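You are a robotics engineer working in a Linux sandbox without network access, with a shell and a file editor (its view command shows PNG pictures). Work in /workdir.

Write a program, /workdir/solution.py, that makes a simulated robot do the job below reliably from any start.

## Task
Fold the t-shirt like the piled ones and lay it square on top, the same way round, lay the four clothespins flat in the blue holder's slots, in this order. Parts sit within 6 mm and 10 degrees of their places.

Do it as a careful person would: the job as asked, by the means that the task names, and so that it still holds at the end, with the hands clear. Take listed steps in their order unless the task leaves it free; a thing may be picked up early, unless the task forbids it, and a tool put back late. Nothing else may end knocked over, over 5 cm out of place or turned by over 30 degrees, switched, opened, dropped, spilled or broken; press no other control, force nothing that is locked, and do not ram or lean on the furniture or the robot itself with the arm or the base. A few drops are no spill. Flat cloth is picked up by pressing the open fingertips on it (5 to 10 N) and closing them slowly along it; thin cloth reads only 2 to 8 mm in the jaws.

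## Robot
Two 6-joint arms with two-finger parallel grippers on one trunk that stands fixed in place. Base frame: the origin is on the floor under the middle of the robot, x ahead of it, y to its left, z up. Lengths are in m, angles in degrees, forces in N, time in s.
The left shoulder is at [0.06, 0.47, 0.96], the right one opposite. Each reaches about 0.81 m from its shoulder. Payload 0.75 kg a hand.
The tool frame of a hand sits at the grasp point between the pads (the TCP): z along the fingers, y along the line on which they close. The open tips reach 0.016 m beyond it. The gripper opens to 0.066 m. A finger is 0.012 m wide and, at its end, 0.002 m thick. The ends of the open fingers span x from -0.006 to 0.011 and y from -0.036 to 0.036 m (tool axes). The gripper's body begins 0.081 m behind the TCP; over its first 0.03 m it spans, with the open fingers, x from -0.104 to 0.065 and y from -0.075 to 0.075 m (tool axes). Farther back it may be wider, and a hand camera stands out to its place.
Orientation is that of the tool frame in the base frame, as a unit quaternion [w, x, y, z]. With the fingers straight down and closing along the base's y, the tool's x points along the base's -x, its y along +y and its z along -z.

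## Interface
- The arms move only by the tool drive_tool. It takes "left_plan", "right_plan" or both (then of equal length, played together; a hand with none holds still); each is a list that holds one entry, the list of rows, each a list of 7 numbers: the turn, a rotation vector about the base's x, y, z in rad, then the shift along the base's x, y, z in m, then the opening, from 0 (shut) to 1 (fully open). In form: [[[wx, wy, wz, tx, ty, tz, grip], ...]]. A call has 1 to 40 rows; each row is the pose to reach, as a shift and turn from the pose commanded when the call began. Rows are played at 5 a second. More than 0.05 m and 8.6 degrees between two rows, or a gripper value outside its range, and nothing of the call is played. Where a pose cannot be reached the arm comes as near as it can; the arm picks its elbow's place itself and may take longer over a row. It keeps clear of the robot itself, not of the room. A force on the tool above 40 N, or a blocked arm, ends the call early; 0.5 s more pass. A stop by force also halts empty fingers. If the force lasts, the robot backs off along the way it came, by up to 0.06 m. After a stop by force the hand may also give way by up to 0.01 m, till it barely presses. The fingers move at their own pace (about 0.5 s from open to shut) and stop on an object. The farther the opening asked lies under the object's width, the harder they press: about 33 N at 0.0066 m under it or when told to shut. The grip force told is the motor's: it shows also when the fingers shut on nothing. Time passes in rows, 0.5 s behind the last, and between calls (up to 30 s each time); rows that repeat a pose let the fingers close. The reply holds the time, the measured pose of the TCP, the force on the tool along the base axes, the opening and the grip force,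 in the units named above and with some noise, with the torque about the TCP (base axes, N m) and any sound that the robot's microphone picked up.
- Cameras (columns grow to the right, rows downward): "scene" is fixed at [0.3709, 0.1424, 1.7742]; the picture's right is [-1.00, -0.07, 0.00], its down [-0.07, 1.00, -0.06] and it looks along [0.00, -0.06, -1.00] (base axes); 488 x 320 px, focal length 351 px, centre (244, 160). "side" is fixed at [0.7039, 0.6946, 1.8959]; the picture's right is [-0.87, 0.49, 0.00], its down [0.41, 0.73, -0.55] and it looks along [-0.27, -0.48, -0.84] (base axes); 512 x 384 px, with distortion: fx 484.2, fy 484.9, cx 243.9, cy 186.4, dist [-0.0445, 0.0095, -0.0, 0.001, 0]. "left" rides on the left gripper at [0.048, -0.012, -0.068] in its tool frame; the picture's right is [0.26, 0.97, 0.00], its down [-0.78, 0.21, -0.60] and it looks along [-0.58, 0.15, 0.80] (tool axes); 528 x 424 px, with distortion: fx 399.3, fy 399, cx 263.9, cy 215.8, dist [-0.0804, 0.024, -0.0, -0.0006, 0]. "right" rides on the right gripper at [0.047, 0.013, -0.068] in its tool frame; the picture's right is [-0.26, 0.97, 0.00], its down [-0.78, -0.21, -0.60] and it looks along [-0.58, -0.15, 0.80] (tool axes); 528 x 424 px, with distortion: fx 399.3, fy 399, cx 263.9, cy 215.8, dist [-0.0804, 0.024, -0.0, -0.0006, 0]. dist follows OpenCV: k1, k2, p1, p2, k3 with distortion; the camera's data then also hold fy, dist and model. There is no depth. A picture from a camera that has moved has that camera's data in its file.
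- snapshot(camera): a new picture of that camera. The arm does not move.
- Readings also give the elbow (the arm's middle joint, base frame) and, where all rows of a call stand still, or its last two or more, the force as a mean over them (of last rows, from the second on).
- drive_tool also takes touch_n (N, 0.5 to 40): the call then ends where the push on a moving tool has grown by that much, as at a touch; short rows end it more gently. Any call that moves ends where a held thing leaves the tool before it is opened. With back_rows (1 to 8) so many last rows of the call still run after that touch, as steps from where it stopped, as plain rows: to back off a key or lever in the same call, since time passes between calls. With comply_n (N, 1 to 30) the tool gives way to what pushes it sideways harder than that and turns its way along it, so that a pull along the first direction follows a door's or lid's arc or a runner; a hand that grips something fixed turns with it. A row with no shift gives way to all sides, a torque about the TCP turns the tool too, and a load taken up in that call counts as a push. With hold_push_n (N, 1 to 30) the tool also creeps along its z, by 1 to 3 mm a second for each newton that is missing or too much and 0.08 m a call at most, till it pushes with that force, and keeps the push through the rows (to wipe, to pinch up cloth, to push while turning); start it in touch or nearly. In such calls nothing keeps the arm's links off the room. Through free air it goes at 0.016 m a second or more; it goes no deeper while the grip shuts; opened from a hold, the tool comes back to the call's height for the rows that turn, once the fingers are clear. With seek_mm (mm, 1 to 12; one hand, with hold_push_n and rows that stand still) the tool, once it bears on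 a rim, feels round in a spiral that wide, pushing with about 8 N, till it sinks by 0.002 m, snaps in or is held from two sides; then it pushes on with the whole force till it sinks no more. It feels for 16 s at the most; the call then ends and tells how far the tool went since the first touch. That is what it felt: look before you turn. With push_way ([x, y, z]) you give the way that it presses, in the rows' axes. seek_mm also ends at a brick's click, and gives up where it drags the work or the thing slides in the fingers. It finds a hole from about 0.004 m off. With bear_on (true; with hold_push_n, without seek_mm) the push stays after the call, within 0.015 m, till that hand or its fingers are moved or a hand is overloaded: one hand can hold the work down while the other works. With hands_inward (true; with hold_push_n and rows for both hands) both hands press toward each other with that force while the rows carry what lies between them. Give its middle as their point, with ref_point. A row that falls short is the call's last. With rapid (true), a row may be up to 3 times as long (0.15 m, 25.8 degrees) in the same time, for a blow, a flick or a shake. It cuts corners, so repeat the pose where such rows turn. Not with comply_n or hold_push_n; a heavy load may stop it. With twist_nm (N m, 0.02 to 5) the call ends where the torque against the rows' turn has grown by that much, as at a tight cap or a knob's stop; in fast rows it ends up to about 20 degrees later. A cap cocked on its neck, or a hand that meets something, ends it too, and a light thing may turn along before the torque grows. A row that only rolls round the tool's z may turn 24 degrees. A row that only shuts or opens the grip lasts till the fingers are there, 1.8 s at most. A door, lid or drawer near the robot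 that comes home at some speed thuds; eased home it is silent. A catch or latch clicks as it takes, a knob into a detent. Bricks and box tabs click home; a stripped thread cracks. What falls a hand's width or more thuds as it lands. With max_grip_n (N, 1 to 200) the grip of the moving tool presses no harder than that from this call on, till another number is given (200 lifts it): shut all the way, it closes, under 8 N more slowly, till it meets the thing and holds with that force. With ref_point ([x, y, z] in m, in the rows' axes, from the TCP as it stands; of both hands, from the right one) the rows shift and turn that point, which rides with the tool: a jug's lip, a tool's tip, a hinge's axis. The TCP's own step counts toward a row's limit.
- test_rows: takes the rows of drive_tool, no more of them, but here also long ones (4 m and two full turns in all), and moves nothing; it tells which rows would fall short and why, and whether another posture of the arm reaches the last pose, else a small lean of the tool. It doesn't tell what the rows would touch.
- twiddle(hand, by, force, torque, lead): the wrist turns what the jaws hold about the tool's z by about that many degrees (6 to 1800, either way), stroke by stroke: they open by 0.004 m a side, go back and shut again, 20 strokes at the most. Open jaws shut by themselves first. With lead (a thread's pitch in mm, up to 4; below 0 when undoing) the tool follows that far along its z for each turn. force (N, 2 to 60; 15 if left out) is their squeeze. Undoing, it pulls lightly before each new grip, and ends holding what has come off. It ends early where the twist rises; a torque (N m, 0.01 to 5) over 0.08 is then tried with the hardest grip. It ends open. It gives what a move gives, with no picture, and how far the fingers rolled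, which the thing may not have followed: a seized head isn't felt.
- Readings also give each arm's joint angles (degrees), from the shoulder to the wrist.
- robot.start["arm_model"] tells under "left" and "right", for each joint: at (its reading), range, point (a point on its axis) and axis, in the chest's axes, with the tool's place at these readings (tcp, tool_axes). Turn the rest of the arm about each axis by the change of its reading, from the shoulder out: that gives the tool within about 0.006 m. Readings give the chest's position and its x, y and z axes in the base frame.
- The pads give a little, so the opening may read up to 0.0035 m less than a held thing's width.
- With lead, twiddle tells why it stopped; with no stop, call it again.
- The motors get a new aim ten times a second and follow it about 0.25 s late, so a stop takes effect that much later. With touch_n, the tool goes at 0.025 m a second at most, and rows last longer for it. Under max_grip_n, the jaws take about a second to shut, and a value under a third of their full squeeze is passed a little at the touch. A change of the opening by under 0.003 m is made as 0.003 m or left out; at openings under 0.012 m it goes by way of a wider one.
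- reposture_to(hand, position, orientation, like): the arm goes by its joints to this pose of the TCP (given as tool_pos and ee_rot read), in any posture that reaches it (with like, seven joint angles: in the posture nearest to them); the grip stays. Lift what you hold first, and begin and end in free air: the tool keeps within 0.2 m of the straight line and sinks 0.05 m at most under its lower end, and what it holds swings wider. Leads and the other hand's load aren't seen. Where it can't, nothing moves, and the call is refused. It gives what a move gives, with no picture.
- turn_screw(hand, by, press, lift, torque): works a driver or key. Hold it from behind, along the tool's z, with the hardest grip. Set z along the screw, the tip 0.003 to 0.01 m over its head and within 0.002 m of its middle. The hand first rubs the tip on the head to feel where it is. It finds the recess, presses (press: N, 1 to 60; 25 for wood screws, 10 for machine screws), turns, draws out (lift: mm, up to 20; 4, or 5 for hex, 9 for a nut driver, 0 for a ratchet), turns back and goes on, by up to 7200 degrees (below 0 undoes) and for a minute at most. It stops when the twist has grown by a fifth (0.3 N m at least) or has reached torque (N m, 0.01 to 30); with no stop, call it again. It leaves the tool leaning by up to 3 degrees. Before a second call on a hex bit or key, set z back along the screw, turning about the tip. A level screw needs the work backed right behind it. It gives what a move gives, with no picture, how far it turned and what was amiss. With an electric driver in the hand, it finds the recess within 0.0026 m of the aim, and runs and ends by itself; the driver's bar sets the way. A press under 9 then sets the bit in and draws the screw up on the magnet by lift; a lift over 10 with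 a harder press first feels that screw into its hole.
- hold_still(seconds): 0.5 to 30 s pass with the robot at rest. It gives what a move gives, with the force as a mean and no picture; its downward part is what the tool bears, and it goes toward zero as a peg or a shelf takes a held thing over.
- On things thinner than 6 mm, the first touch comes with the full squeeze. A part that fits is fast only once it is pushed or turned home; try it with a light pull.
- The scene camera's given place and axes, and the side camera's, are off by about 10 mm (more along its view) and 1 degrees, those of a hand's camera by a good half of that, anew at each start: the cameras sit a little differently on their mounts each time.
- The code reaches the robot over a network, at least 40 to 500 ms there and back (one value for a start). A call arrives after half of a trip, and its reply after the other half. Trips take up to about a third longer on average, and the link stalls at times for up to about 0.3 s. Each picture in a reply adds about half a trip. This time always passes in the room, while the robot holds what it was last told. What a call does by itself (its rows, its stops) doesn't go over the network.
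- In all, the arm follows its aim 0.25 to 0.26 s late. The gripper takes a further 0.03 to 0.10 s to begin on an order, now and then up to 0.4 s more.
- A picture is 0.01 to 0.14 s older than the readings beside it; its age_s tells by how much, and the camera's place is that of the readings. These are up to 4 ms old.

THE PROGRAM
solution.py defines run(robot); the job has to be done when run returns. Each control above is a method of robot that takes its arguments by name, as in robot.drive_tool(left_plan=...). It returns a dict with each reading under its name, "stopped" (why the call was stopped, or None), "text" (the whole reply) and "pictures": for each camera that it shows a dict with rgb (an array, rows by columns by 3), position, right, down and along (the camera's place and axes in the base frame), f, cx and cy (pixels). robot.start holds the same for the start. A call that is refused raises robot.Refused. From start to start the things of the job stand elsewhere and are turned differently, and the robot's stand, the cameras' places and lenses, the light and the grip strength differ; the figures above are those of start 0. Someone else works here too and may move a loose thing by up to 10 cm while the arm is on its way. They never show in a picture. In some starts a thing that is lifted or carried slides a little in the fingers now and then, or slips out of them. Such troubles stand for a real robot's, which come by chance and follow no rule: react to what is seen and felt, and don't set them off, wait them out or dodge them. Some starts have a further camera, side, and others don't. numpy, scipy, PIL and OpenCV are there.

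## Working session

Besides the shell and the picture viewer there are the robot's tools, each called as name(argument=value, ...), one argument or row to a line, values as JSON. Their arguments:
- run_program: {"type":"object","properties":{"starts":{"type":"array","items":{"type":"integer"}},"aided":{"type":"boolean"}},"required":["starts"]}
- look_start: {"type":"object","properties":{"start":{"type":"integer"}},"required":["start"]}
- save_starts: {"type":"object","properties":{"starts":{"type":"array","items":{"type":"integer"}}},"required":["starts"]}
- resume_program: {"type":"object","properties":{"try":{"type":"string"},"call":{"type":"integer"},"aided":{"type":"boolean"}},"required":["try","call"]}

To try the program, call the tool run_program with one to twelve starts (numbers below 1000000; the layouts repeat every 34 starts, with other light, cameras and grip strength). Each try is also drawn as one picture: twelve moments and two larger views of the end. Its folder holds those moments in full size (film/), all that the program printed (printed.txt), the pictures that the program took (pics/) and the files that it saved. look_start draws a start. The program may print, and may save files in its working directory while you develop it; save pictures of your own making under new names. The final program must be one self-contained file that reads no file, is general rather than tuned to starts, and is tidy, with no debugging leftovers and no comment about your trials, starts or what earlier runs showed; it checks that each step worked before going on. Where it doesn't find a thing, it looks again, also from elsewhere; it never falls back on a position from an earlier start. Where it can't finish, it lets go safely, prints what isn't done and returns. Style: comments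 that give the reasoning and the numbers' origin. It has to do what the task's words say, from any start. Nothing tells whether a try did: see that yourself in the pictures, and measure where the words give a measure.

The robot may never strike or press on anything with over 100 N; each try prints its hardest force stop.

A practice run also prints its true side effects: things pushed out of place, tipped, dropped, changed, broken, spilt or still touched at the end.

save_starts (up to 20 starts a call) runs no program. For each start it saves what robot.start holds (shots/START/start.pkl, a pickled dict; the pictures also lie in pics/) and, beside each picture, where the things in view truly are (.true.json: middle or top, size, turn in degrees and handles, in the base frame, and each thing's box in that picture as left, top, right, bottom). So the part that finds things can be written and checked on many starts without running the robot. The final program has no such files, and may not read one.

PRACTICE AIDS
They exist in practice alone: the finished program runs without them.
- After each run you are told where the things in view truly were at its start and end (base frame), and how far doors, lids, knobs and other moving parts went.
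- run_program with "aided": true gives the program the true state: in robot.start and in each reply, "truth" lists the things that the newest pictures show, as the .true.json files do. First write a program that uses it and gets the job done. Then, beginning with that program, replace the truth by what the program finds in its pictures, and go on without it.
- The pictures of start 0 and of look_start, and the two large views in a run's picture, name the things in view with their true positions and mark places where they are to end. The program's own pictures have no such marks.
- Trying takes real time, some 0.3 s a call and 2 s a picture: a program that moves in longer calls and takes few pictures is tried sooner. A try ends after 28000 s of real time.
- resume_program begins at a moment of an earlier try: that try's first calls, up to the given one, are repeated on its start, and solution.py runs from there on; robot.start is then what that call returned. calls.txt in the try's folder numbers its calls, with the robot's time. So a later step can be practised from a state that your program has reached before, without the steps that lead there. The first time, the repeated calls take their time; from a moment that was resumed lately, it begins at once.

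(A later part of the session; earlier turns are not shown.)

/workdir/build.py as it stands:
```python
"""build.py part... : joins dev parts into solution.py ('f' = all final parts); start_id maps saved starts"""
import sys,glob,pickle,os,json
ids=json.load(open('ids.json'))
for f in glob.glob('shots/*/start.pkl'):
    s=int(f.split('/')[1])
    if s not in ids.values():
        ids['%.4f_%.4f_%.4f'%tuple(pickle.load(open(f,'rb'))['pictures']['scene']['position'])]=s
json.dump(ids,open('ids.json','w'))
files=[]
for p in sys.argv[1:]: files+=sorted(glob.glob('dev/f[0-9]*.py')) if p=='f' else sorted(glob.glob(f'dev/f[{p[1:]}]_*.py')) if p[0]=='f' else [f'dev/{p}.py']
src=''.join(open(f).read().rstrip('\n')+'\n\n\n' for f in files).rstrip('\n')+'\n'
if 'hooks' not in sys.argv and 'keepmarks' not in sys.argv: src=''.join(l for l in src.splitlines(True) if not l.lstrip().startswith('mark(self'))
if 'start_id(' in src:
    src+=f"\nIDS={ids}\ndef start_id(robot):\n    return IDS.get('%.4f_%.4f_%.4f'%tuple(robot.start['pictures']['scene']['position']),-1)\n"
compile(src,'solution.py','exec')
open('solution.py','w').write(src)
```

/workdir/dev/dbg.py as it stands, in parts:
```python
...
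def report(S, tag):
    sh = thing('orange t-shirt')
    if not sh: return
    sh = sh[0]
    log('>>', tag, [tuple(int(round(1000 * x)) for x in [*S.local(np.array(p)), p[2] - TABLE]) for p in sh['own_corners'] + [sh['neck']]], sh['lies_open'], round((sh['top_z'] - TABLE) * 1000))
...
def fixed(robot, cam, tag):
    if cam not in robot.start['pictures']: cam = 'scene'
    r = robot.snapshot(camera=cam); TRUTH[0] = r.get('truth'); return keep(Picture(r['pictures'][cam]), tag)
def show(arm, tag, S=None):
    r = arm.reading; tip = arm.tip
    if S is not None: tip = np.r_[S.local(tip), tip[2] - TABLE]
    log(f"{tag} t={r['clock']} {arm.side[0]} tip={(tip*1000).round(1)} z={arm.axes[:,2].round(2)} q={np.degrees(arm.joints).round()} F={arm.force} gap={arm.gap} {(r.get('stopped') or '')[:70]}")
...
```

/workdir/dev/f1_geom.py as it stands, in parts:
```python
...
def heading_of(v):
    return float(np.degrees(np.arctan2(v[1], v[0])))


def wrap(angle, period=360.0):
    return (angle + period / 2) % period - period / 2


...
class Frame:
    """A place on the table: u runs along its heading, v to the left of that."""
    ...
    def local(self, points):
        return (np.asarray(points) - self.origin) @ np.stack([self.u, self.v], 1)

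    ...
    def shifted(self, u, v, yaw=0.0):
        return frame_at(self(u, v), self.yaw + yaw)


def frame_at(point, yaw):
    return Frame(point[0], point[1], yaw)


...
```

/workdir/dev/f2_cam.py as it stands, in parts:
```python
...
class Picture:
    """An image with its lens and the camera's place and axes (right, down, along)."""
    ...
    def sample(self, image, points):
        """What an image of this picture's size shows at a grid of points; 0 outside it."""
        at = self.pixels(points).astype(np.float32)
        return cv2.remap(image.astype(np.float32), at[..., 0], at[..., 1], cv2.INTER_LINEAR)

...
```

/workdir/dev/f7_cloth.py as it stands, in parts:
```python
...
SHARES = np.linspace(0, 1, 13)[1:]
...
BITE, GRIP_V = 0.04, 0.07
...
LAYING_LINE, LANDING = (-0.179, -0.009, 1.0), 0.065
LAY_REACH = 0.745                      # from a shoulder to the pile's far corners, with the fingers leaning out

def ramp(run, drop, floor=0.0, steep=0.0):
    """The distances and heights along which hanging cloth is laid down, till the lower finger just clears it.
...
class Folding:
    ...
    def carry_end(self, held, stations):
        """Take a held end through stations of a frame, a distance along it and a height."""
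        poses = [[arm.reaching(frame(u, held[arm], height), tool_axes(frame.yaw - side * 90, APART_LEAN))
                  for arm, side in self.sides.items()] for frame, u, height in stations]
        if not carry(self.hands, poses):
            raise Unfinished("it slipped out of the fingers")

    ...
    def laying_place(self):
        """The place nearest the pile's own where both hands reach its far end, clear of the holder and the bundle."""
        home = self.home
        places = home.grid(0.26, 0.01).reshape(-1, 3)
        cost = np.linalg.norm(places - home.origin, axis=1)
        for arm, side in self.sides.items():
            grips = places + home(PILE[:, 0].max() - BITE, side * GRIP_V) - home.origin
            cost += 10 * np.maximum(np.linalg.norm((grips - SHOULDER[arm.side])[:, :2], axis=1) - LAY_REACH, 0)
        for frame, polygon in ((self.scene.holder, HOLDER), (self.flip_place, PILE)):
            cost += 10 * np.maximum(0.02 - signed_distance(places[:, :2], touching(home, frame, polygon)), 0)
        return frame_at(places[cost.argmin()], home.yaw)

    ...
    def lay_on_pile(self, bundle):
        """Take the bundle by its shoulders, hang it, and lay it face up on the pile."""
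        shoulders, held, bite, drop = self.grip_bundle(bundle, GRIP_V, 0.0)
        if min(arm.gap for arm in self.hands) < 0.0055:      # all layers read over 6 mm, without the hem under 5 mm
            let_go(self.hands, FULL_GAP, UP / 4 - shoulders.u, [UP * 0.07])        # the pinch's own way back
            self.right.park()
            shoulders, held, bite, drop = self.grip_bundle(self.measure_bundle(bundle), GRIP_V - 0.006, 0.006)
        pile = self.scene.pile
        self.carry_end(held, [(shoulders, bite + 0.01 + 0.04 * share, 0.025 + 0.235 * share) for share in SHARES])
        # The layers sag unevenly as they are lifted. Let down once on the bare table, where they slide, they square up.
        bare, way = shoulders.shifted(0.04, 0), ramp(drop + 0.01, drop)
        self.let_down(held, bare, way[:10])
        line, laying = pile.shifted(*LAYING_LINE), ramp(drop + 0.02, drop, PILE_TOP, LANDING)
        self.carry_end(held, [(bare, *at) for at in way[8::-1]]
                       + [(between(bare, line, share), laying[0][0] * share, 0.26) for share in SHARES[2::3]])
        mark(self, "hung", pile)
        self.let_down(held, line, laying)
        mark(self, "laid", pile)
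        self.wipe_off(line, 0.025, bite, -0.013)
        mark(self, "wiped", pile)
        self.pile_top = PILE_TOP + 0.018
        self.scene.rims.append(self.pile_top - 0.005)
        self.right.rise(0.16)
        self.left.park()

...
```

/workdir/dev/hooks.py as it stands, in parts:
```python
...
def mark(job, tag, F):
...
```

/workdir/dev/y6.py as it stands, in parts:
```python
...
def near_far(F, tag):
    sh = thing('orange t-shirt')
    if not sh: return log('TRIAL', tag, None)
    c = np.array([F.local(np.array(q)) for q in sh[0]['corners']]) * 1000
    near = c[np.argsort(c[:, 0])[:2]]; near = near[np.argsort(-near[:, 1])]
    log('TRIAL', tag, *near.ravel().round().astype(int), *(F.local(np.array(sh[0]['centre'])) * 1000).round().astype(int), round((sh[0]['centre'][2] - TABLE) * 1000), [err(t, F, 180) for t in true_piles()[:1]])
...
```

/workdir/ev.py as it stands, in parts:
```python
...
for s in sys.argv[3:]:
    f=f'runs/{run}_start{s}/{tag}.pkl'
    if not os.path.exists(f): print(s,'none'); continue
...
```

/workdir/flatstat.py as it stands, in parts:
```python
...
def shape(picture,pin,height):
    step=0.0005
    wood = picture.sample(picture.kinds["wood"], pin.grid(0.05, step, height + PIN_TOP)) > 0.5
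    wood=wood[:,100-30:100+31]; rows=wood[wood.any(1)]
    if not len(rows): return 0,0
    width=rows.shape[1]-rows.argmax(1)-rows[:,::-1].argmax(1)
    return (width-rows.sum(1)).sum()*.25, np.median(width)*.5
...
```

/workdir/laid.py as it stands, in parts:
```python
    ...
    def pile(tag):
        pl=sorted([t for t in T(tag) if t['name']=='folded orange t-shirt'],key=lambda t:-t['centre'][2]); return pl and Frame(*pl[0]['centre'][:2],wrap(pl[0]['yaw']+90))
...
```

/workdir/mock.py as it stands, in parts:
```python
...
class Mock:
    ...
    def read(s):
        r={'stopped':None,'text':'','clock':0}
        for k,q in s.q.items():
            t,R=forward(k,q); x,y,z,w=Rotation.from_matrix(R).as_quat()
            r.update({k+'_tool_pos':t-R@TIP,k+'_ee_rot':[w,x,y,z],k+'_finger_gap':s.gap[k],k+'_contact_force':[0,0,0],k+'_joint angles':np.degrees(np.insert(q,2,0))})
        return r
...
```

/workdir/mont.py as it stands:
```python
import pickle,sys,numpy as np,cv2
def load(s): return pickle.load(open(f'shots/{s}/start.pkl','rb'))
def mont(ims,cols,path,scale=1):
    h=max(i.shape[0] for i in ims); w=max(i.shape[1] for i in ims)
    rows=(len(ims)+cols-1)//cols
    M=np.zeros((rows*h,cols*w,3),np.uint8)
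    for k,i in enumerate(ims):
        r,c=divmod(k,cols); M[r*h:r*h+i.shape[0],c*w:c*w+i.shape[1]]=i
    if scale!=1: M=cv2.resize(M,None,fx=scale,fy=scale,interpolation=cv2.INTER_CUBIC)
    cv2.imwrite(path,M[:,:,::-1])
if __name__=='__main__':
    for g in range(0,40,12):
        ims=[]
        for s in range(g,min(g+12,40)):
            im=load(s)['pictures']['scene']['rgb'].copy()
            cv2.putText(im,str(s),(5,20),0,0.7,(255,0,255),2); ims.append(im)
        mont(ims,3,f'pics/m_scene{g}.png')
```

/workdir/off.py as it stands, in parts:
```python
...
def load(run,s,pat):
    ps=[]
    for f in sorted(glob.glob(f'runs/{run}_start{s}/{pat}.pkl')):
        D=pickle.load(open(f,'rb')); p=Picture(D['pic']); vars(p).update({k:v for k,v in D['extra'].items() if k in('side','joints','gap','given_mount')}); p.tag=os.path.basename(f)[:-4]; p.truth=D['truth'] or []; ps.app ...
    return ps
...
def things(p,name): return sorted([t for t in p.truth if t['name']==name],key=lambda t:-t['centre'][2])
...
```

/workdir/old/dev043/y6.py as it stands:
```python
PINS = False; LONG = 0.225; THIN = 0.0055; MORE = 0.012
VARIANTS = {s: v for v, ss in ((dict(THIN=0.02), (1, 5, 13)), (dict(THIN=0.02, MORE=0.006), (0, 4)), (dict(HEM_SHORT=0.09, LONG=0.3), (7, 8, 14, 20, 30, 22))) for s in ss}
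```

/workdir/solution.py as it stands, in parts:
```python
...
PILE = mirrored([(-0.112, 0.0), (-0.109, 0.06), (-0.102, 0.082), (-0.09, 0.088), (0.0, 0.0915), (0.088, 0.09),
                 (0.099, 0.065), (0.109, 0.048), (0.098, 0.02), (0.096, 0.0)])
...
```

```bash
cd /workdir && cat dev/y6.py; cat dev/hooks.py; cat off.py; cat urect.py | head -40
```

```text
PINS = False
VARIANTS = {}
def near_far(F, tag):
    sh = thing('orange t-shirt')
    if not sh: return log('TRIAL', tag, None)
    c = np.array([F.local(np.array(q)) for q in sh[0]['corners']]) * 1000
    near = c[np.argsort(c[:, 0])[:2]]; near = near[np.argsort(-near[:, 1])]
    log('TRIAL', tag, *near.ravel().round().astype(int), *(F.local(np.array(sh[0]['centre'])) * 1000).round().astype(int), round((sh[0]['centre'][2] - TABLE) * 1000), [err(t, F, 180) for t in true_piles()[:1]])
def trials(job, held, touch, drop):
    P, robot = job.scene.pile, job.right.robot
    ways = {'V0': lambda e: [(u + 0.011, h) for u, h in ramp(drop + 0.01, drop, PILE_TOP + e)],
            'V1': lambda e: steepened(ramp(drop + 0.02, drop, PILE_TOP + e)),
            'V2': lambda e: [(u - 0.014, h) for u, h in steepened(ramp(drop + 0.035, drop, PILE_TOP + e), 0.085, 0.2)]}
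    plan = [('V0', 0), ('V1', 0.014), ('V2', 0), ('V1', -0.012), ('V0', 0.014), ('V2', 0.014), ('V1', 0), ('V2', -0.012)]
    k = int(robot.start['pictures']['scene']['position'][0] * 1e4) % len(plan)
    for name, e in plan[k:] + plan[:k]:
        way = ways[name](e); job.carry_end(held, [(touch, way[0][0], 0.25)])
        job.let_down(held, touch, way[:10])
        fixed(robot, 'right', f'Y{name}_{round(e * 1000)}'); near_far(P, f'{name} {round(e * 1000)}')
        job.carry_end(held, [(touch, *at) for at in way[8::-1]] + [(touch, way[0][0], 0.25)])
    job.carry_end(held, [(touch, ways['V1'](0)[0][0], 0.25)])
JOB = {}; PINS = True
def staged(cls, name, tag):
    f = getattr(cls, name)
    def g(self, *a):
        stage(tag if isinstance(tag, str) else tag(*a)); JOB[cls.__name__] = self; return f(self, *a)
    setattr(cls, name, g)
for n, t in dict(fold_side=lambda s, side: 'L' if side > 0 else 'R', bring_in_right_cuff='D', bring_in_strip='W', fold_hem='H', turn_round='T', lay_on_pile='Y').items(): staged(Folding, n, t)
_sp = Folding.slide_pile
def slide_pile(self, *a):
    if STAGE[0] == 'T': stage('M')
    return _sp(self, *a)
Folding.slide_pile = slide_pile
staged(Scene, '__init__', 'S'); staged(Pins, 'clear_away', 'K'); staged(Pins, 'fill_holder', 'P')
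def true_piles():
    return [tf(t).shifted(0, 0, 90) for t in sorted(thing('folded orange t-shirt'), key=lambda t: -t['centre'][2])]
def beauty(job, tag):
    R, P = job.right, job.scene.pile; stage(tag)
    R.view(P(-0.02, 0, 0.06), 0.36, P.yaw, -22); T = true_piles()
    if T: T = Frame(*T[0].origin[:2], wrap(T[0].yaw, 180)); report(T, tag); log('  centre', err(frame_at(thing('orange t-shirt')[0]['centre'], 0), T)[:2], 'pile', err(T, job.home), 'believed', err(P, T), 'lower', [err(t, T, 180) for t in true_piles()[1:]])
    if tag in 'EF': R.view(P(0, 0, 0.06), 0.27, P.yaw + 75, 45); R.rise(0.2)
_ret = Folding.return_pile
def return_pile(self):
    beauty(self, 'E')
    stage('B')
    try: _ret(self)
    finally: beauty(self, 'F')
Folding.return_pile = return_pile
def mark(job, tag, F):
    robot = job.right.robot
    if tag == 'holder':
        F, empty, astray = F; HT = thing('blue holder')
        if HT: HT = tf(HT[0]); log('holder', err(F, HT, 180), len(empty), [err(p, HT.shifted(0, 0, 90), 180) for p in astray], 'true', [(*err(tf(t), HT.shifted(0, 0, 90), 180), round((t['centre'][2] - TABLE) * 1000), t['tilt']) for t in thing('clothespin') if apart(t['centre'], HT.origin) < 0.08])
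    elif tag == 'sink': log('  sink', round(F[1] * 1000), ((job.right.tip - F[0]) * 1000 - [0, 0, F[1] * 1000]).round(1), job.right.force, job.right.gap)
    elif tag in ('shape', 'slot'):
        pic, pin, h = F if tag == 'shape' else (F[0], F[2], SLOT_FLOOR)
        T = min(thing('clothespin'), key=lambda t: apart(t['centre'], (pin or F[1]).origin), default=None); HT = thing('blue holder')
        more = ''
        if tag == 'slot' and HT and T:
            ST = nearest(slots_of(tf(HT[0])), F[1].origin, 1); own = nearest(slots_of(fit_outline([pic], "holder", job.scene.holder, HOLDER, [0.001, HOLDER_TOP])), F[1].origin, 1)
            ST = frame_at(ST.origin, F[1].yaw + wrap(ST.yaw - F[1].yaw, 180)); more = ('seen', err(pin, F[1], 180), 'own', err(pin, own, 180), 'true', err(tf(T), ST, 180))
        log(' ', tag, pin and (np.array(pin_shape(pic, pin, h)) * [1e6, 1e3]).round(1), T and ('tilt', T['tilt'], 'z', round((T['centre'][2] - TABLE) * 1000)), *more)
    elif tag == 'trials': trials(job, *F)
    elif tag == 'wiped': fixed(robot, 'right', 'Ywiped'); near_far(F, 'wiped')
    elif tag == 'tuck': log('  tuck', F)
    elif tag in ('length', 'beyond', 'skew', 'out'): log('  ', tag, round(F * 1000))
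    elif tag == 'pile': log('pile', err(F, job.home), [err(t, F, 180) for t in true_piles()])
    elif isinstance(job, Folding):
        name = STAGE[0] + tag; fixed(robot, 'side', name)
        if not thing('orange t-shirt'): fixed(robot, 'scene', name + 's')
        report(F, name)
        if tag not in ('corner', 'cuff'): show(job.left, tag, F); show(job.right, tag, F)
_pinch = pinch
def pinch(grips):
    ok = _pinch(grips)
    for arm, grip in grips.items(): show(arm, f'pinch {ok}', frame_at(grip.edge, grip.inward))
    return ok
_edge = Picture.cloth_edge
def cloth_edge(self, near, inward, h):
    e = _edge(self, near, inward, h); log('  edge', None if e is None else round(1000 * frame_at(near, inward).local(e)[0], 1)); return e
Picture.cloth_edge = cloth_edge
_fit = fit_outline
def fit_outline(ps, kind, frame, polygon, *a, **k):
    f = _fit(ps, kind, frame, polygon, *a, **k)
    if kind == 'cloth': log('  fit', err(f, frame), (np.ptp(f.outline, axis=0) * 1000).round(), round(f.support, 2), f.origin[:2].round(3), round(f.yaw, 1))
    return f
fit_outline.__defaults__ = None
_pick = Pins.pick
def pick(self, arm, pin, *a):
    m = _pick(self, arm, pin, *a); log('pick', arm.side, pin.origin[:2].round(3), m and (round(m[0] * 1000, 1), round(m[1]), m[2]), arm.gap); return m
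Pins.pick = pick
def logged(name):
    f = getattr(Pins, name)
    def g(self, *a):
        log(name); r = f(self, *a); log('  done', name, self.right.gap, self.right.force); return r
    setattr(Pins, name, g)
for n in ('put_down', 'put_in_slot', 'roll_over', 'take_out'): logged(n)
Pins.fill_holder = (lambda f: lambda self: PINS and f(self))(Pins.fill_holder)
_run = run
@guarded
def run(robot):
    globals().update(VARIANTS.get(start_id(robot), {})); log(VARIANTS.get(start_id(robot))); stage('C'); _run(robot)
"""offline helpers: load saved hand pictures, recalibrate"""
import pickle,sys,glob,os,time
for f in sorted(glob.glob('dev/f[1-8]*.py')): exec(open(f).read())
np.set_printoptions(suppress=True,linewidth=170,precision=1,legacy='1.25')
from mont import mont
def load(run,s,pat):
    ps=[]
    for f in sorted(glob.glob(f'runs/{run}_start{s}/{pat}.pkl')):
        D=pickle.load(open(f,'rb')); p=Picture(D['pic']); vars(p).update({k:v for k,v in D['extra'].items() if k in('side','joints','gap','given_mount')}); p.tag=os.path.basename(f)[:-4]; p.truth=D['truth'] or []; ps.append(p)
    return ps
def tf(t): return Frame(*t['centre'][:2],t['yaw'])
def err(a,b,per=360): return None if a is None or b is None else (*(b.local(a.origin)*1000).round().astype(int).tolist(),round(float(wrap(a.yaw-b.yaw,per)),1))
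def true_frame(truth):
    sh=[t for t in truth if t['name']=='orange t-shirt'][0]; oc=np.array(sh['own_corners']); o=(oc[0]+oc[1])/2
    return Frame(o[0],o[1],heading_of(np.array(sh['neck'])-o))
def things(p,name): return sorted([t for t in p.truth if t['name']==name],key=lambda t:-t['centre'][2])
def recal(run,s):
    ps=load(run,s,'C*'); rd={'left_finger_gap':.06,'right_finger_gap':.06}; L,R=Arm(None,'left',rd),Arm(None,'right',rd); T=true_frame(ps[0].truth)
    S,m=calibrate([L,R],ps,T.shifted(0.02,0.05,1)); return L,R,S,T,m

def placed(arms,ps):
    for p in ps:
        a=[x for x in arms if x.side==p.side][0]; p.place,p.axes=a.camera_at(p.joints); p.hidden=finger_mask(p,a.mount,p.gap)
    return ps
def masks(p):
    k=p.kinds; m=np.stack([k['wood']*255,k['table']*120+k['cloth']*135,k['holder']*255],-1).astype(np.uint8); m[p.hidden]=p.rgb[p.hidden]//2+70; return m
"""urect.py run start n,n,..: unaided pictures rectified (given camera poses) round one point. env Z, X, Y, H"""
exec(open('off.py').read())
import json
from PIL import Image
def upic(f):
    d=json.load(open(f[:-3]+'json')); d['rgb']=np.array(Image.open(f).convert('RGB')); return Picture(d)
if __name__=='__main__':
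    E=lambda k,d: float(os.environ.get(k,d)); H,res=E('H',.2),.001; ims=[]
    for spec in sys.argv[2:]:
        s,ns=spec.split(':'); F=None
        for n in ns.split(','):
            p=upic(glob.glob(f'runs/{sys.argv[1]}_start{s}/pics/{int(n):03d}_*.png')[0])
            F=F or frame_at(p.on_plane([[264,170]],TABLE+.03)[0],0); u=np.arange(H,-H,-res)
            im=p.sample(p.rgb,F(u[:,None,None],u[:,None],E('Z',.03))).clip(0,255).astype(np.uint8)
            for a in range(0,len(u),50):
                for b in range(0,len(u),50): cv2.circle(im,(a,b),1,(255,255,255),-1)
            cv2.putText(im,f'{s} {n} {F.origin[:2].round(3).tolist()}',(3,14),0,.5,(255,0,255),1); ims.append(im)
    mont(ims,int(E('C',4)),'pics/a.png')
```

```bash
cd /workdir && python3 ev.py 045 E0 $(ls runs | grep ^045 | sed 's/.*start//'); python3 ev.py 045 F0 $(ls runs | grep ^045 | sed 's/.*start//') | tail -3; grep -h " length" runs/045_*/log.txt | tr '\n' ' '
cat > pv.py <<'E'
"""pile before / laid shirt after, rectified in the true pile frame, + raw side view"""
exec(open('off.py').read())
run=sys.argv[1]; ims=[]; res,H,W=.0008,.15,.13
for s in sys.argv[2:]:
    for tag,z in ((sorted(glob.glob(f'runs/{run}_start{s}/M*.pkl') or glob.glob(f'runs/{run}_start{s}/S*.pkl'))[0].split('/')[-1][:-4],.042),('E0',.06)):
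        D=pickle.load(open(f'runs/{run}_start{s}/{tag}.pkl','rb')); p=Picture(D['pic']); p.truth=D['truth'] or []
        pl=things(p,'folded orange t-shirt')
        if not pl: continue
        F=Frame(*pl[0]['centre'][:2],wrap(pl[0]['yaw']+90)); u=np.arange(H,-H,-res); v=np.arange(W,-W,-res); px=lambda q:(int((W-q[1])/res),int((H-q[0])/res))
        im=p.sample(p.rgb,F(u[:,None,None],v[:,None],z)).clip(0,255).astype(np.uint8)
        cv2.rectangle(im,px((.1145,.0945)),px((-.1145,-.0945)),(0,255,255),1)
        for k in np.arange(-.1,.11,.02): cv2.circle(im,px((k,0)),1,(255,255,255),-1)
        cv2.putText(im,f'{s} {tag}',(3,14),0,.5,(255,0,255),1); ims.append(im)
    D=pickle.load(open(f'runs/{run}_start{s}/E1.pkl','rb')); ims.append(cv2.resize(D['pic']['rgb'][:, 80:448],(ims[-1].shape[1],ims[-1].shape[0])))
mont(ims,6,'pics/a.png')
E
python3 pv.py 045 2001 2003 41 45 58 60
```

```text
  2001 near L(-120  102) R( -94  -85) far L(  94   92) R(  98  -82) neck(  59   37) hem   73 | seen far  104 left  105 right  -91 | top  81 len 211
  2003 near L(-115  107) R(-105  -82) far L(  93   92) R(  95  -77) neck(  73   16) hem   75 | seen far  104 left  110 right  -89 | top  75 len 214
  2004 near L(-112  105) R( -98  -86) far L( 102   89) R(  86  -85) neck(  69   -4) hem   75 | seen far  105 left  112 right  -89 | top  76 len 210
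  2006 near L(-112   98) R( -97  -91) far L( 100   86) R(  95  -86) neck(  75    5) hem   77 | seen far  105 left  104 right  -95 | top  78 len 209
  2009 near L(-116  108) R(-103  -81) far L(  97   84) R(  95  -75) neck(  74   14) hem   73 | seen far  105 left  113 right  -84 | top  78 len 214
    41 near L(-120   90) R( -96  -98) far L(  98   98) R( 104  -68) neck(  72   17) hem   93 | seen far  110 left  103 right  -99 | top  81 len 218
    45 near L(-119  105) R(-100  -84) far L(  79   90) R(  69  -90) neck(  66   13) hem   72 | seen far   99 left  108 right  -89 | top  80 len 208
    58 near L(-126   80) R( -97 -105) far L(  84   91) R(  96  -60) neck(  64    1) hem   77 | seen far  100 left   87 right -108 | top  80 len 211
    60 near L(-105   93) R(-101  -84) far L(  79  102) R( 100  -80) neck(  85   18) hem   71 | seen far  116 left  104 right  -93 | top  78 len 219
    83 near L(-100  114) R(-103  -75) far L(  98   80) R(  72  -91) neck(  84    8) hem   79 | seen far  109 left  116 right  -90 | top  81 len 210
    87 near L(-123   92) R( -93  -95) far L(  95  101) R(  85  -83) neck(  62   -0) hem   89 | seen far  103 left  104 right  -98 | top  78 len 211
    90 near L(-107  114) R(-108  -76) far L( 106   84) R(  89  -80) neck(  73   16) hem   72 | seen far  106 left  119 right  -86 | top  77 len 214
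  mean near L(-115  101) R(-100  -87) far L(  94   91) R(  90  -80) neck(  71   12) hem   77 | seen far  105 left  107 right  -92 | top  79
    sd near L(   7   10) R(   4    8) far L(   8    7) R(  10    9) neck(   8   10) hem    7 | seen far    4 left    8 right    6 | top   2
    90 near L(-101  112) R(-100  -77) far L( 106   88) R( 101  -79) neck(  78   19) hem   79 | seen far  109 left  116 right  -85 | top  76 len 209
  mean near L(-111  100) R( -95  -86) far L(  98   91) R(  94  -82) neck(  75   12) hem   81 | seen far  111 left  107 right  -93 | top  78
    sd near L(   8   10) R(   4   10) far L(   6    6) R(  10    9) neck(   8   11) hem    7 | seen far    7 left    8 right    7 | top   2
   length 220    length 223    length 217    length 218    length 217    length 216    length 221    length 226    length 226    length 222    length 211    length 222 
```

View /workdir/pics/a.png

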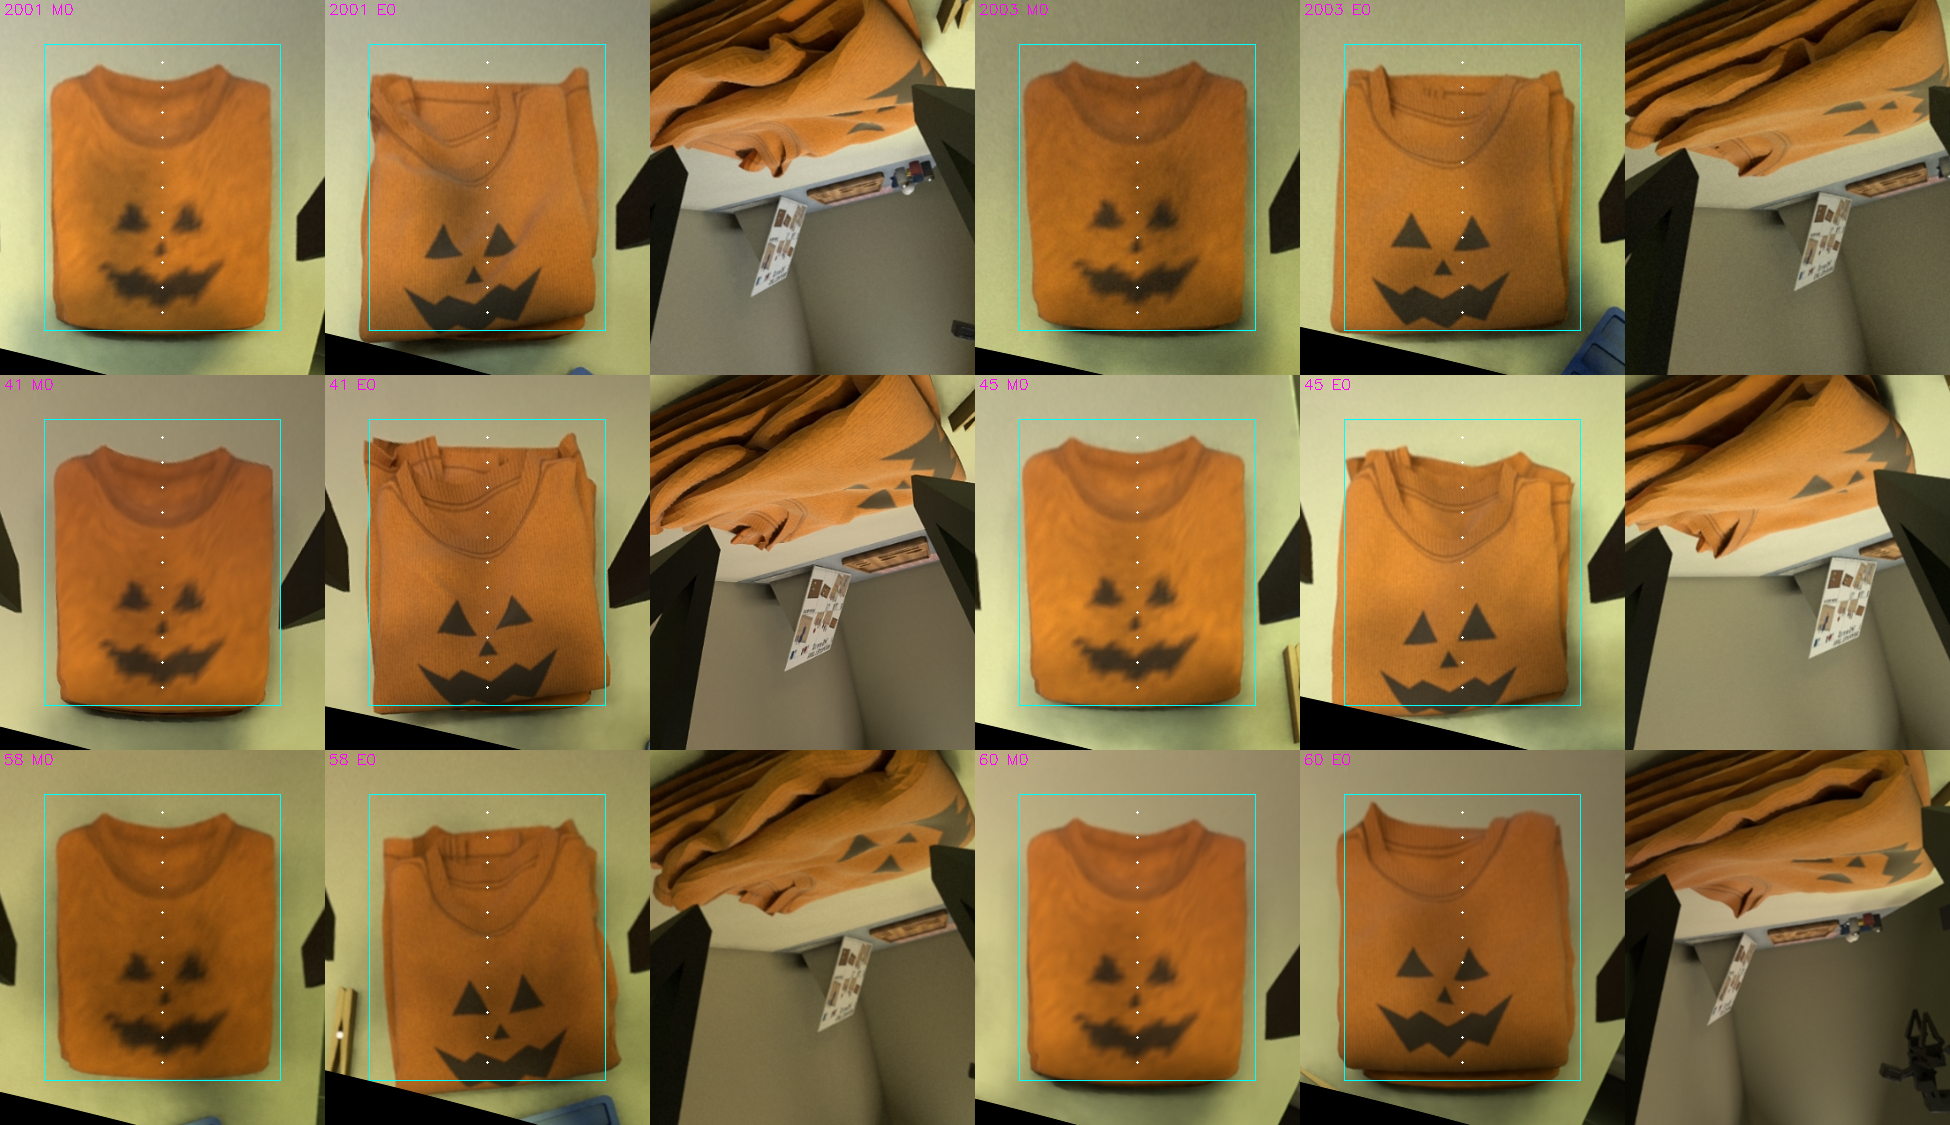

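```bash
cd /workdir; grep -n "HEM_SHORT =" old/dev043/f7_cloth.py runs/045_start41/solution.py runs/042_start3/solution.py runs/044_start2000/solution.py; ls runs/045_start41/ | grep -E "^(T|Y|H)" | tr '\n' ' '; echo; sed -n '/== Y/,/== E/p' runs/045_start41/log.txt | grep -v TRIAL | cut -c1-260 | head -30; grep -n "def report" -A12 dev/dbg.py; grep -n "def show" -A6 dev/dbg.py; grep -n "def fixed" -A8 dev/dbg.py
```

```text
old/dev043/f7_cloth.py:141:HEM_LIFT, NAPE_AHEAD, HEM_SHORT = 0.245, 0.262, 0.055
runs/045_start41/solution.py:1018:HEM_LIFT, NAPE_AHEAD, HEM_SHORT = 0.245, 0.262, 0.052
runs/042_start3/solution.py:1012:HEM_LIFT, NAPE_AHEAD, HEM_SHORT = 0.245, 0.262, 0.055
runs/044_start2000/solution.py:1018:HEM_LIFT, NAPE_AHEAD, HEM_SHORT = 0.245, 0.262, 0.052
H0.pkl H1.pkl H2.pkl H3.pkl Hdown.pkl Htop.pkl T0.pkl T1.pkl Y0.pkl Y1.pkl YV0_0.pkl YV0_14.pkl YV1_-12.pkl YV1_0.pkl YV1_14.pkl YV2_-12.pkl YV2_0.pkl YV2_14.pkl Yhung.pkl Ylaid.pkl Ywiped.pkl 
== Y
  pic Y0 left
  fit (2.1, -0.7, -0.7) [449. 185.] 0.38 [0.372 0.199] 159.4
   length 216
pinch True t=418.4 l tip=[66.9 -0.7  9.6] z=[ 0.03 -0.62 -0.79] q=[  13.   36.  109.   65.   40. -140.] F=[-4.2  1.6  8.1] gap=0.0077 
pinch True t=418.4 r tip=[57.   9.2 12. ] z=[ 0.42  0.47 -0.78] q=[ 62.  61.  55. -19.  30.   9.] F=[-4.7 -4.9  7.1] gap=0.0083 
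   SHORT right 0.021 [0.432 0.102 1.   ]  []
>> Yhung [(-194, 44, 267), (-192, -55, 261), (-171, 15, 181), (-161, -43, 178), (-186, -10, 253)] 0.08 291
hung t=436.9 l tip=[-177.7   67.9  258.7] z=[ 0.09 -0.57 -0.82] q=[ 50.  24.  73.  24.  53. -36.] F=[ 5.  -5.9  0.2] gap=0.0073 
hung t=436.9 r tip=[-172.2  -79.5  260.2] z=[-0.08  0.57 -0.82] q=[ 26.  12.  91.  37.  72. -85.] F=[ 3.3  3.7 -0.2] gap=0.0077 
>> Ylaid [(-1, 54, 88), (5, -44, 83), (-34, 47, 66), (-55, -25, 47), (7, 1, 75)] 0.2 114
laid t=528.4 l tip=[13.7 78.4 79.6] z=[ 0.14 -0.58 -0.8 ] q=[ 34.  61.  40.  32.  52. -55.] F=[-8.8  4.8  1.3] gap=0.007 
laid t=528.4 r tip=[ 23.  -68.6  78.5] z=[-0.01  0.58 -0.82] q=[ 21.  61.  40.  36.  72. -88.] F=[-5.   0.2  0.1] gap=0.0077 
   SHORT left 0.027 [0.32 0.49 1.02]  []
  pic Y1 right
   out 5
== E
15:def report(S, tag):
16-    sh = thing('orange t-shirt')
17-    if not sh: return
18-    sh = sh[0]
19-    log('>>', tag, [tuple(int(round(1000 * x)) for x in [*S.local(np.array(p)), p[2] - TABLE]) for p in sh['own_corners'] + [sh['neck']]], sh['lies_open'], round((sh['top_z'] - TABLE) * 1000))
20-def keep(p, tag, at=None):
21-    pic = dict(rgb=p.rgb, f=p.K[0, 0], fy=p.K[1, 1], cx=p.K[0, 2], cy=p.K[1, 2], dist=p.dist, position=p.place, right=p.axes[:, 0], down=p.axes[:, 1], along=p.axes[:, 2])
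22-    pickle.dump(dict(pic=pic, truth=TRUTH[0], at=at, extra={k: v for k, v in vars(p).items() if k not in ('rgb', 'kinds', 'pins')}), open(f'{tag}.pkl', 'wb'))
23-    return p
24-def fixed(robot, cam, tag):
25-    if cam not in robot.start['pictures']: cam = 'scene'
26-    r = robot.snapshot(camera=cam); TRUTH[0] = r.get('truth'); return keep(Picture(r['pictures'][cam]), tag)
27-def show(arm, tag, S=None):
27:def show(arm, tag, S=None):
28-    r = arm.reading; tip = arm.tip
29-    if S is not None: tip = np.r_[S.local(tip), tip[2] - TABLE]
30-    log(f"{tag} t={r['clock']} {arm.side[0]} tip={(tip*1000).round(1)} z={arm.axes[:,2].round(2)} q={np.degrees(arm.joints).round()} F={arm.force} gap={arm.gap} {(r.get('stopped') or '')[:70]}")
31-STAGE = ['s']
32-def stage(name): STAGE[0] = name; COUNT[0] = 0; log('==', name)
33-_look = Arm.look
24:def fixed(robot, cam, tag):
25-    if cam not in robot.start['pictures']: cam = 'scene'
26-    r = robot.snapshot(camera=cam); TRUTH[0] = r.get('truth'); return keep(Picture(r['pictures'][cam]), tag)
27-def show(arm, tag, S=None):
28-    r = arm.reading; tip = arm.tip
29-    if S is not None: tip = np.r_[S.local(tip), tip[2] - TABLE]
30-    log(f"{tag} t={r['clock']} {arm.side[0]} tip={(tip*1000).round(1)} z={arm.axes[:,2].round(2)} q={np.degrees(arm.joints).round()} F={arm.force} gap={arm.gap} {(r.get('stopped') or '')[:70]}")
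31-STAGE = ['s']
32-def stage(name): STAGE[0] = name; COUNT[0] = 0; log('==', name)
```

```bash
cd /workdir && cat > pv2.py <<'E'
exec(open('off.py').read())
run=sys.argv[1]; ims=[]; res,H,W=.0008,.15,.13
for s in sys.argv[2:]:
    for tag in ('Y0',):
        D=pickle.load(open(f'runs/{run}_start{s}/{tag}.pkl','rb')); p=Picture(D['pic']); p.truth=D['truth'] or []
        sh=things(p,'orange t-shirt')[0]; c=np.array(sh['centre']); n=np.array(sh['neck'])
        C=np.array(sh['corners']); C=C[np.argsort(C[:,0])]; fold=C[2:]; fold=fold[np.argsort(fold[:,1])]
        F=frame_at(n,heading_of(fold[1]-fold[0])-90+180).shifted(-.1,0)
        u=np.arange(H,-H,-res); v=np.arange(W,-W,-res); px=lambda q:(int((W-q[1])/res),int((H-q[0])/res))
        im=p.sample(p.rgb,F(u[:,None,None],v[:,None],.012)).clip(0,255).astype(np.uint8)
        for k in np.arange(-.12,.13,.02):
            for vv in (-.07,0,.07): cv2.circle(im,px((k,vv)),1,(255,255,255),-1)
        print(s,'fold',(np.array([F.local(q) for q in fold])*1000).round().ravel(),'own',(np.array([F.local(np.array(q)) for q in sh['own_corners'][:2]])*1000).round().ravel(), 'top',sh['top_z'])
        cv2.putText(im,f'{s} {tag}',(3,14),0,.5,(255,0,255),1); ims.append(im)
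mont(ims,6,'pics/a.png')
E
python3 pv2.py 045 2001 2003 2004 2006 2009 41 45 58 60 83 87 90
```

```text
2001 fold [-109.   91. -109.  -98.] own [ 78. -77.  77.  42.] top 0.777
2003 fold [-109.   90. -109.  -87.] own [ 80. -14.  71.  59.] top 0.783
2004 fold [-101.   88. -101.  -98.] own [ 97. -39.  63.  74.] top 0.784
2006 fold [-103.  102. -103.  -81.] own [ 94. -55.  71.  71.] top 0.781
2009 fold [-99.  91. -99. -97.] own [ 93. -27.  66.  75.] top 0.785
41 fold [-106.   98. -106.  -88.] own [ 93. -36.  93.  33.] top 0.779
45 fold [-110.  111. -110.  -76.] own [ 93. -40.  76.  56.] top 0.783
58 fold [-112.   81. -112.  -97.] own [ 84. -35.  63.  67.] top 0.781
60 fold [-111.   98. -111.  -75.] own [ 82. -14.  51.  54.] top 0.78
83 fold [-105.   82. -105. -105.] own [ 89. -45.  71.  46.] top 0.782
87 fold [ -96.   81.  -96. -109.] own [103. -46.  92.  44.] top 0.78
90 fold [-110.   94. -110.  -90.] own [ 80. -74.  64.  66.] top 0.777
```

View /workdir/pics/a.png

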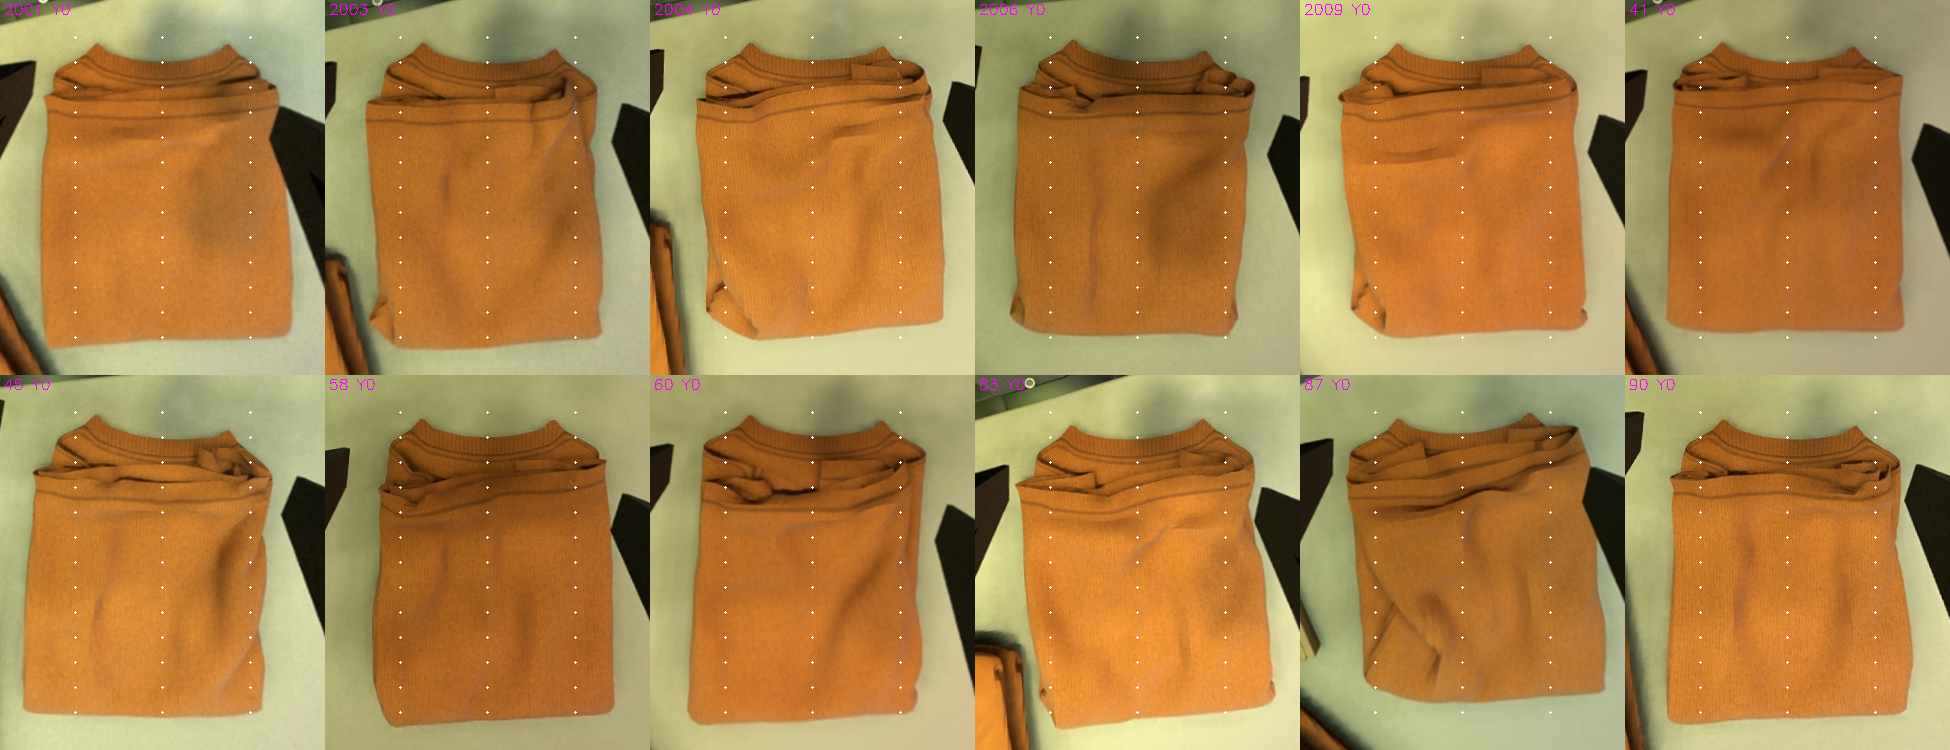

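```bash
cd /workdir && ls shots | tr '\n' ' '; grep -n "def start_id" -A10 dev/dbg.py; cp -r dev old/dev047 && python3 - <<'E'
p='dev/f7_cloth.py'; s=open(p).read()
s=s.replace("""LAY_REACH = 0.745 ""","""TAUT = 0.028
LAY_REACH = 0.745 """)
s=s.replace("home(PILE[:, 0].max() - BITE, side * GRIP_V)","home(PILE[:, 0].max() - BITE + TAUT / 2, side * GRIP_V)")
s=s.replace("line, laying = pile.shifted(*LAYING_LINE), ramp(","line, laying = pile.shifted(*LAYING_LINE).shifted(-TAUT / 2, 0), ramp(")
s=s.replace("""        mark(self, "laid", pile)
""","""        mark(self, "laid", pile)
        self.carry_end(held, [(line, laying[-1][0] + TAUT * share, laying[-1][1]) for share in SHARES[2::3]])
        mark(self, "taut", pile)
""")
open(p,'w').write(s)
p='dev/hooks.py'; s=open(p).read()
s=s.replace("""    elif tag == 'wiped': fixed(robot, 'right', 'Ywiped'); near_far(F, 'wiped')""","""    elif tag in ('laid', 'taut', 'wiped'):
        fixed(robot, 'right', 'Y' + tag); near_far(F, tag); report(F, tag); show(job.left, tag, F); show(job.right, tag, F)
    elif tag in ('corner', 'cuff', 'top', 'down', 'hung'): pass""")
open(p,'w').write(s)
s=open('dev/y6.py').read(); s=s[:s.index('def trials')]
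s=s.replace("VARIANTS = {}","VARIANTS = {k: dict(TAUT=t) for t, ks in ((0.015, (2001, 41, 58, 87)), (0.028, (2003, 2006, 45, 83)), (0.04, (2004, 2009, 60, 90))) for k in ks}")
open('dev/y6.py','w').write(s)
E
python3 build.py f dbg hooks y6 && python3 -c "import ast;ast.parse(open('solution.py').read())" && python3 - <<'E'
import pickle,importlib.util,sys
sp=importlib.util.spec_from_file_location('s','solution.py'); m=importlib.util.module_from_spec(sp); sp.loader.exec_module(m)
class R: pass
import os
for k in (2001,41,58,87,2003,2006,45,83,2004,2009,60,90):
    f=f'shots/{k}/start.pkl'
    if not os.path.exists(f): print(k,'missing'); continue
    r=R(); r.start=pickle.load(open(f,'rb')); print(k,m.start_id(r),end='; ')
E
```

```text
0 1 10 11 12 13 14 15 16 17 18 19 2 20 21 22 23 24 25 26 27 28 29 3 30 31 32 33 34 35 36 37 38 39 4 5 6 7 8 9 2001 missing
41 missing
58 missing
87 missing
2003 missing
2006 missing
45 missing
83 missing
2004 missing
2009 missing
60 missing
90 missing
```

```bash
cd /workdir && grep -n "start_id" solution.py | head; grep -n "def start_id" -A10 solution.py; cat build.py
```

```text
1843:    globals().update(VARIANTS.get(start_id(robot), {})); log(VARIANTS.get(start_id(robot))); stage('C'); _run(robot)
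1856:def start_id(robot):
1856:def start_id(robot):
1857-    return IDS.get('%.4f_%.4f_%.4f'%tuple(robot.start['pictures']['scene']['position']),-1)
"""build.py part... : joins dev parts into solution.py ('f' = all final parts); start_id maps saved starts"""
import sys,glob,pickle,os,json
ids=json.load(open('ids.json'))
for f in glob.glob('shots/*/start.pkl'):
    s=int(f.split('/')[1])
    if s not in ids.values():
        ids['%.4f_%.4f_%.4f'%tuple(pickle.load(open(f,'rb'))['pictures']['scene']['position'])]=s
json.dump(ids,open('ids.json','w'))
files=[]
for p in sys.argv[1:]: files+=sorted(glob.glob('dev/f[0-9]*.py')) if p=='f' else sorted(glob.glob(f'dev/f[{p[1:]}]_*.py')) if p[0]=='f' else [f'dev/{p}.py']
src=''.join(open(f).read().rstrip('\n')+'\n\n\n' for f in files).rstrip('\n')+'\n'
if 'hooks' not in sys.argv and 'keepmarks' not in sys.argv: src=''.join(l for l in src.splitlines(True) if not l.lstrip().startswith('mark(self'))
if 'start_id(' in src:
    src+=f"\nIDS={ids}\ndef start_id(robot):\n    return IDS.get('%.4f_%.4f_%.4f'%tuple(robot.start['pictures']['scene']['position']),-1)\n"
compile(src,'solution.py','exec')
open('solution.py','w').write(src)
```

```bash
cd /workdir && python3 - <<'E'
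import re
s=open('dev/y6.py').read()
s=re.sub(r"VARIANTS = .*","VARIANTS = {k: dict(TAUT=t) for t, ks in ((0.018, (12, 2, 7, 5)), (0.03, (14, 20, 8, 22)), (0.042, (17, 3, 19, 30))) for k in ks}",s,1)
open('dev/y6.py','w').write(s)
E
cat dev/y6.py; python3 build.py f dbg hooks y6; timeout 250 python3 mock.py 3 2>&1 | tail -8
```

```text
PINS = False
VARIANTS = {k: dict(TAUT=t) for t, ks in ((0.018, (12, 2, 7, 5)), (0.03, (14, 20, 8, 22)), (0.042, (17, 3, 19, 30))) for k in ks}
def near_far(F, tag):
    sh = thing('orange t-shirt')
    if not sh: return log('TRIAL', tag, None)
    c = np.array([F.local(np.array(q)) for q in sh[0]['corners']]) * 1000
    near = c[np.argsort(c[:, 0])[:2]]; near = near[np.argsort(-near[:, 1])]
    log('TRIAL', tag, *near.ravel().round().astype(int), *(F.local(np.array(sh[0]['centre'])) * 1000).round().astype(int), round((sh[0]['centre'][2] - TABLE) * 1000), [err(t, F, 180) for t in true_piles()[:1]])
3 parked 1 in [] y 0.16 ['r', 118, 10] 276 54 1686 {'T:lJ6': 111}
<stdin>:3: DeprecationWarning: 'count' is passed as positional argument
```

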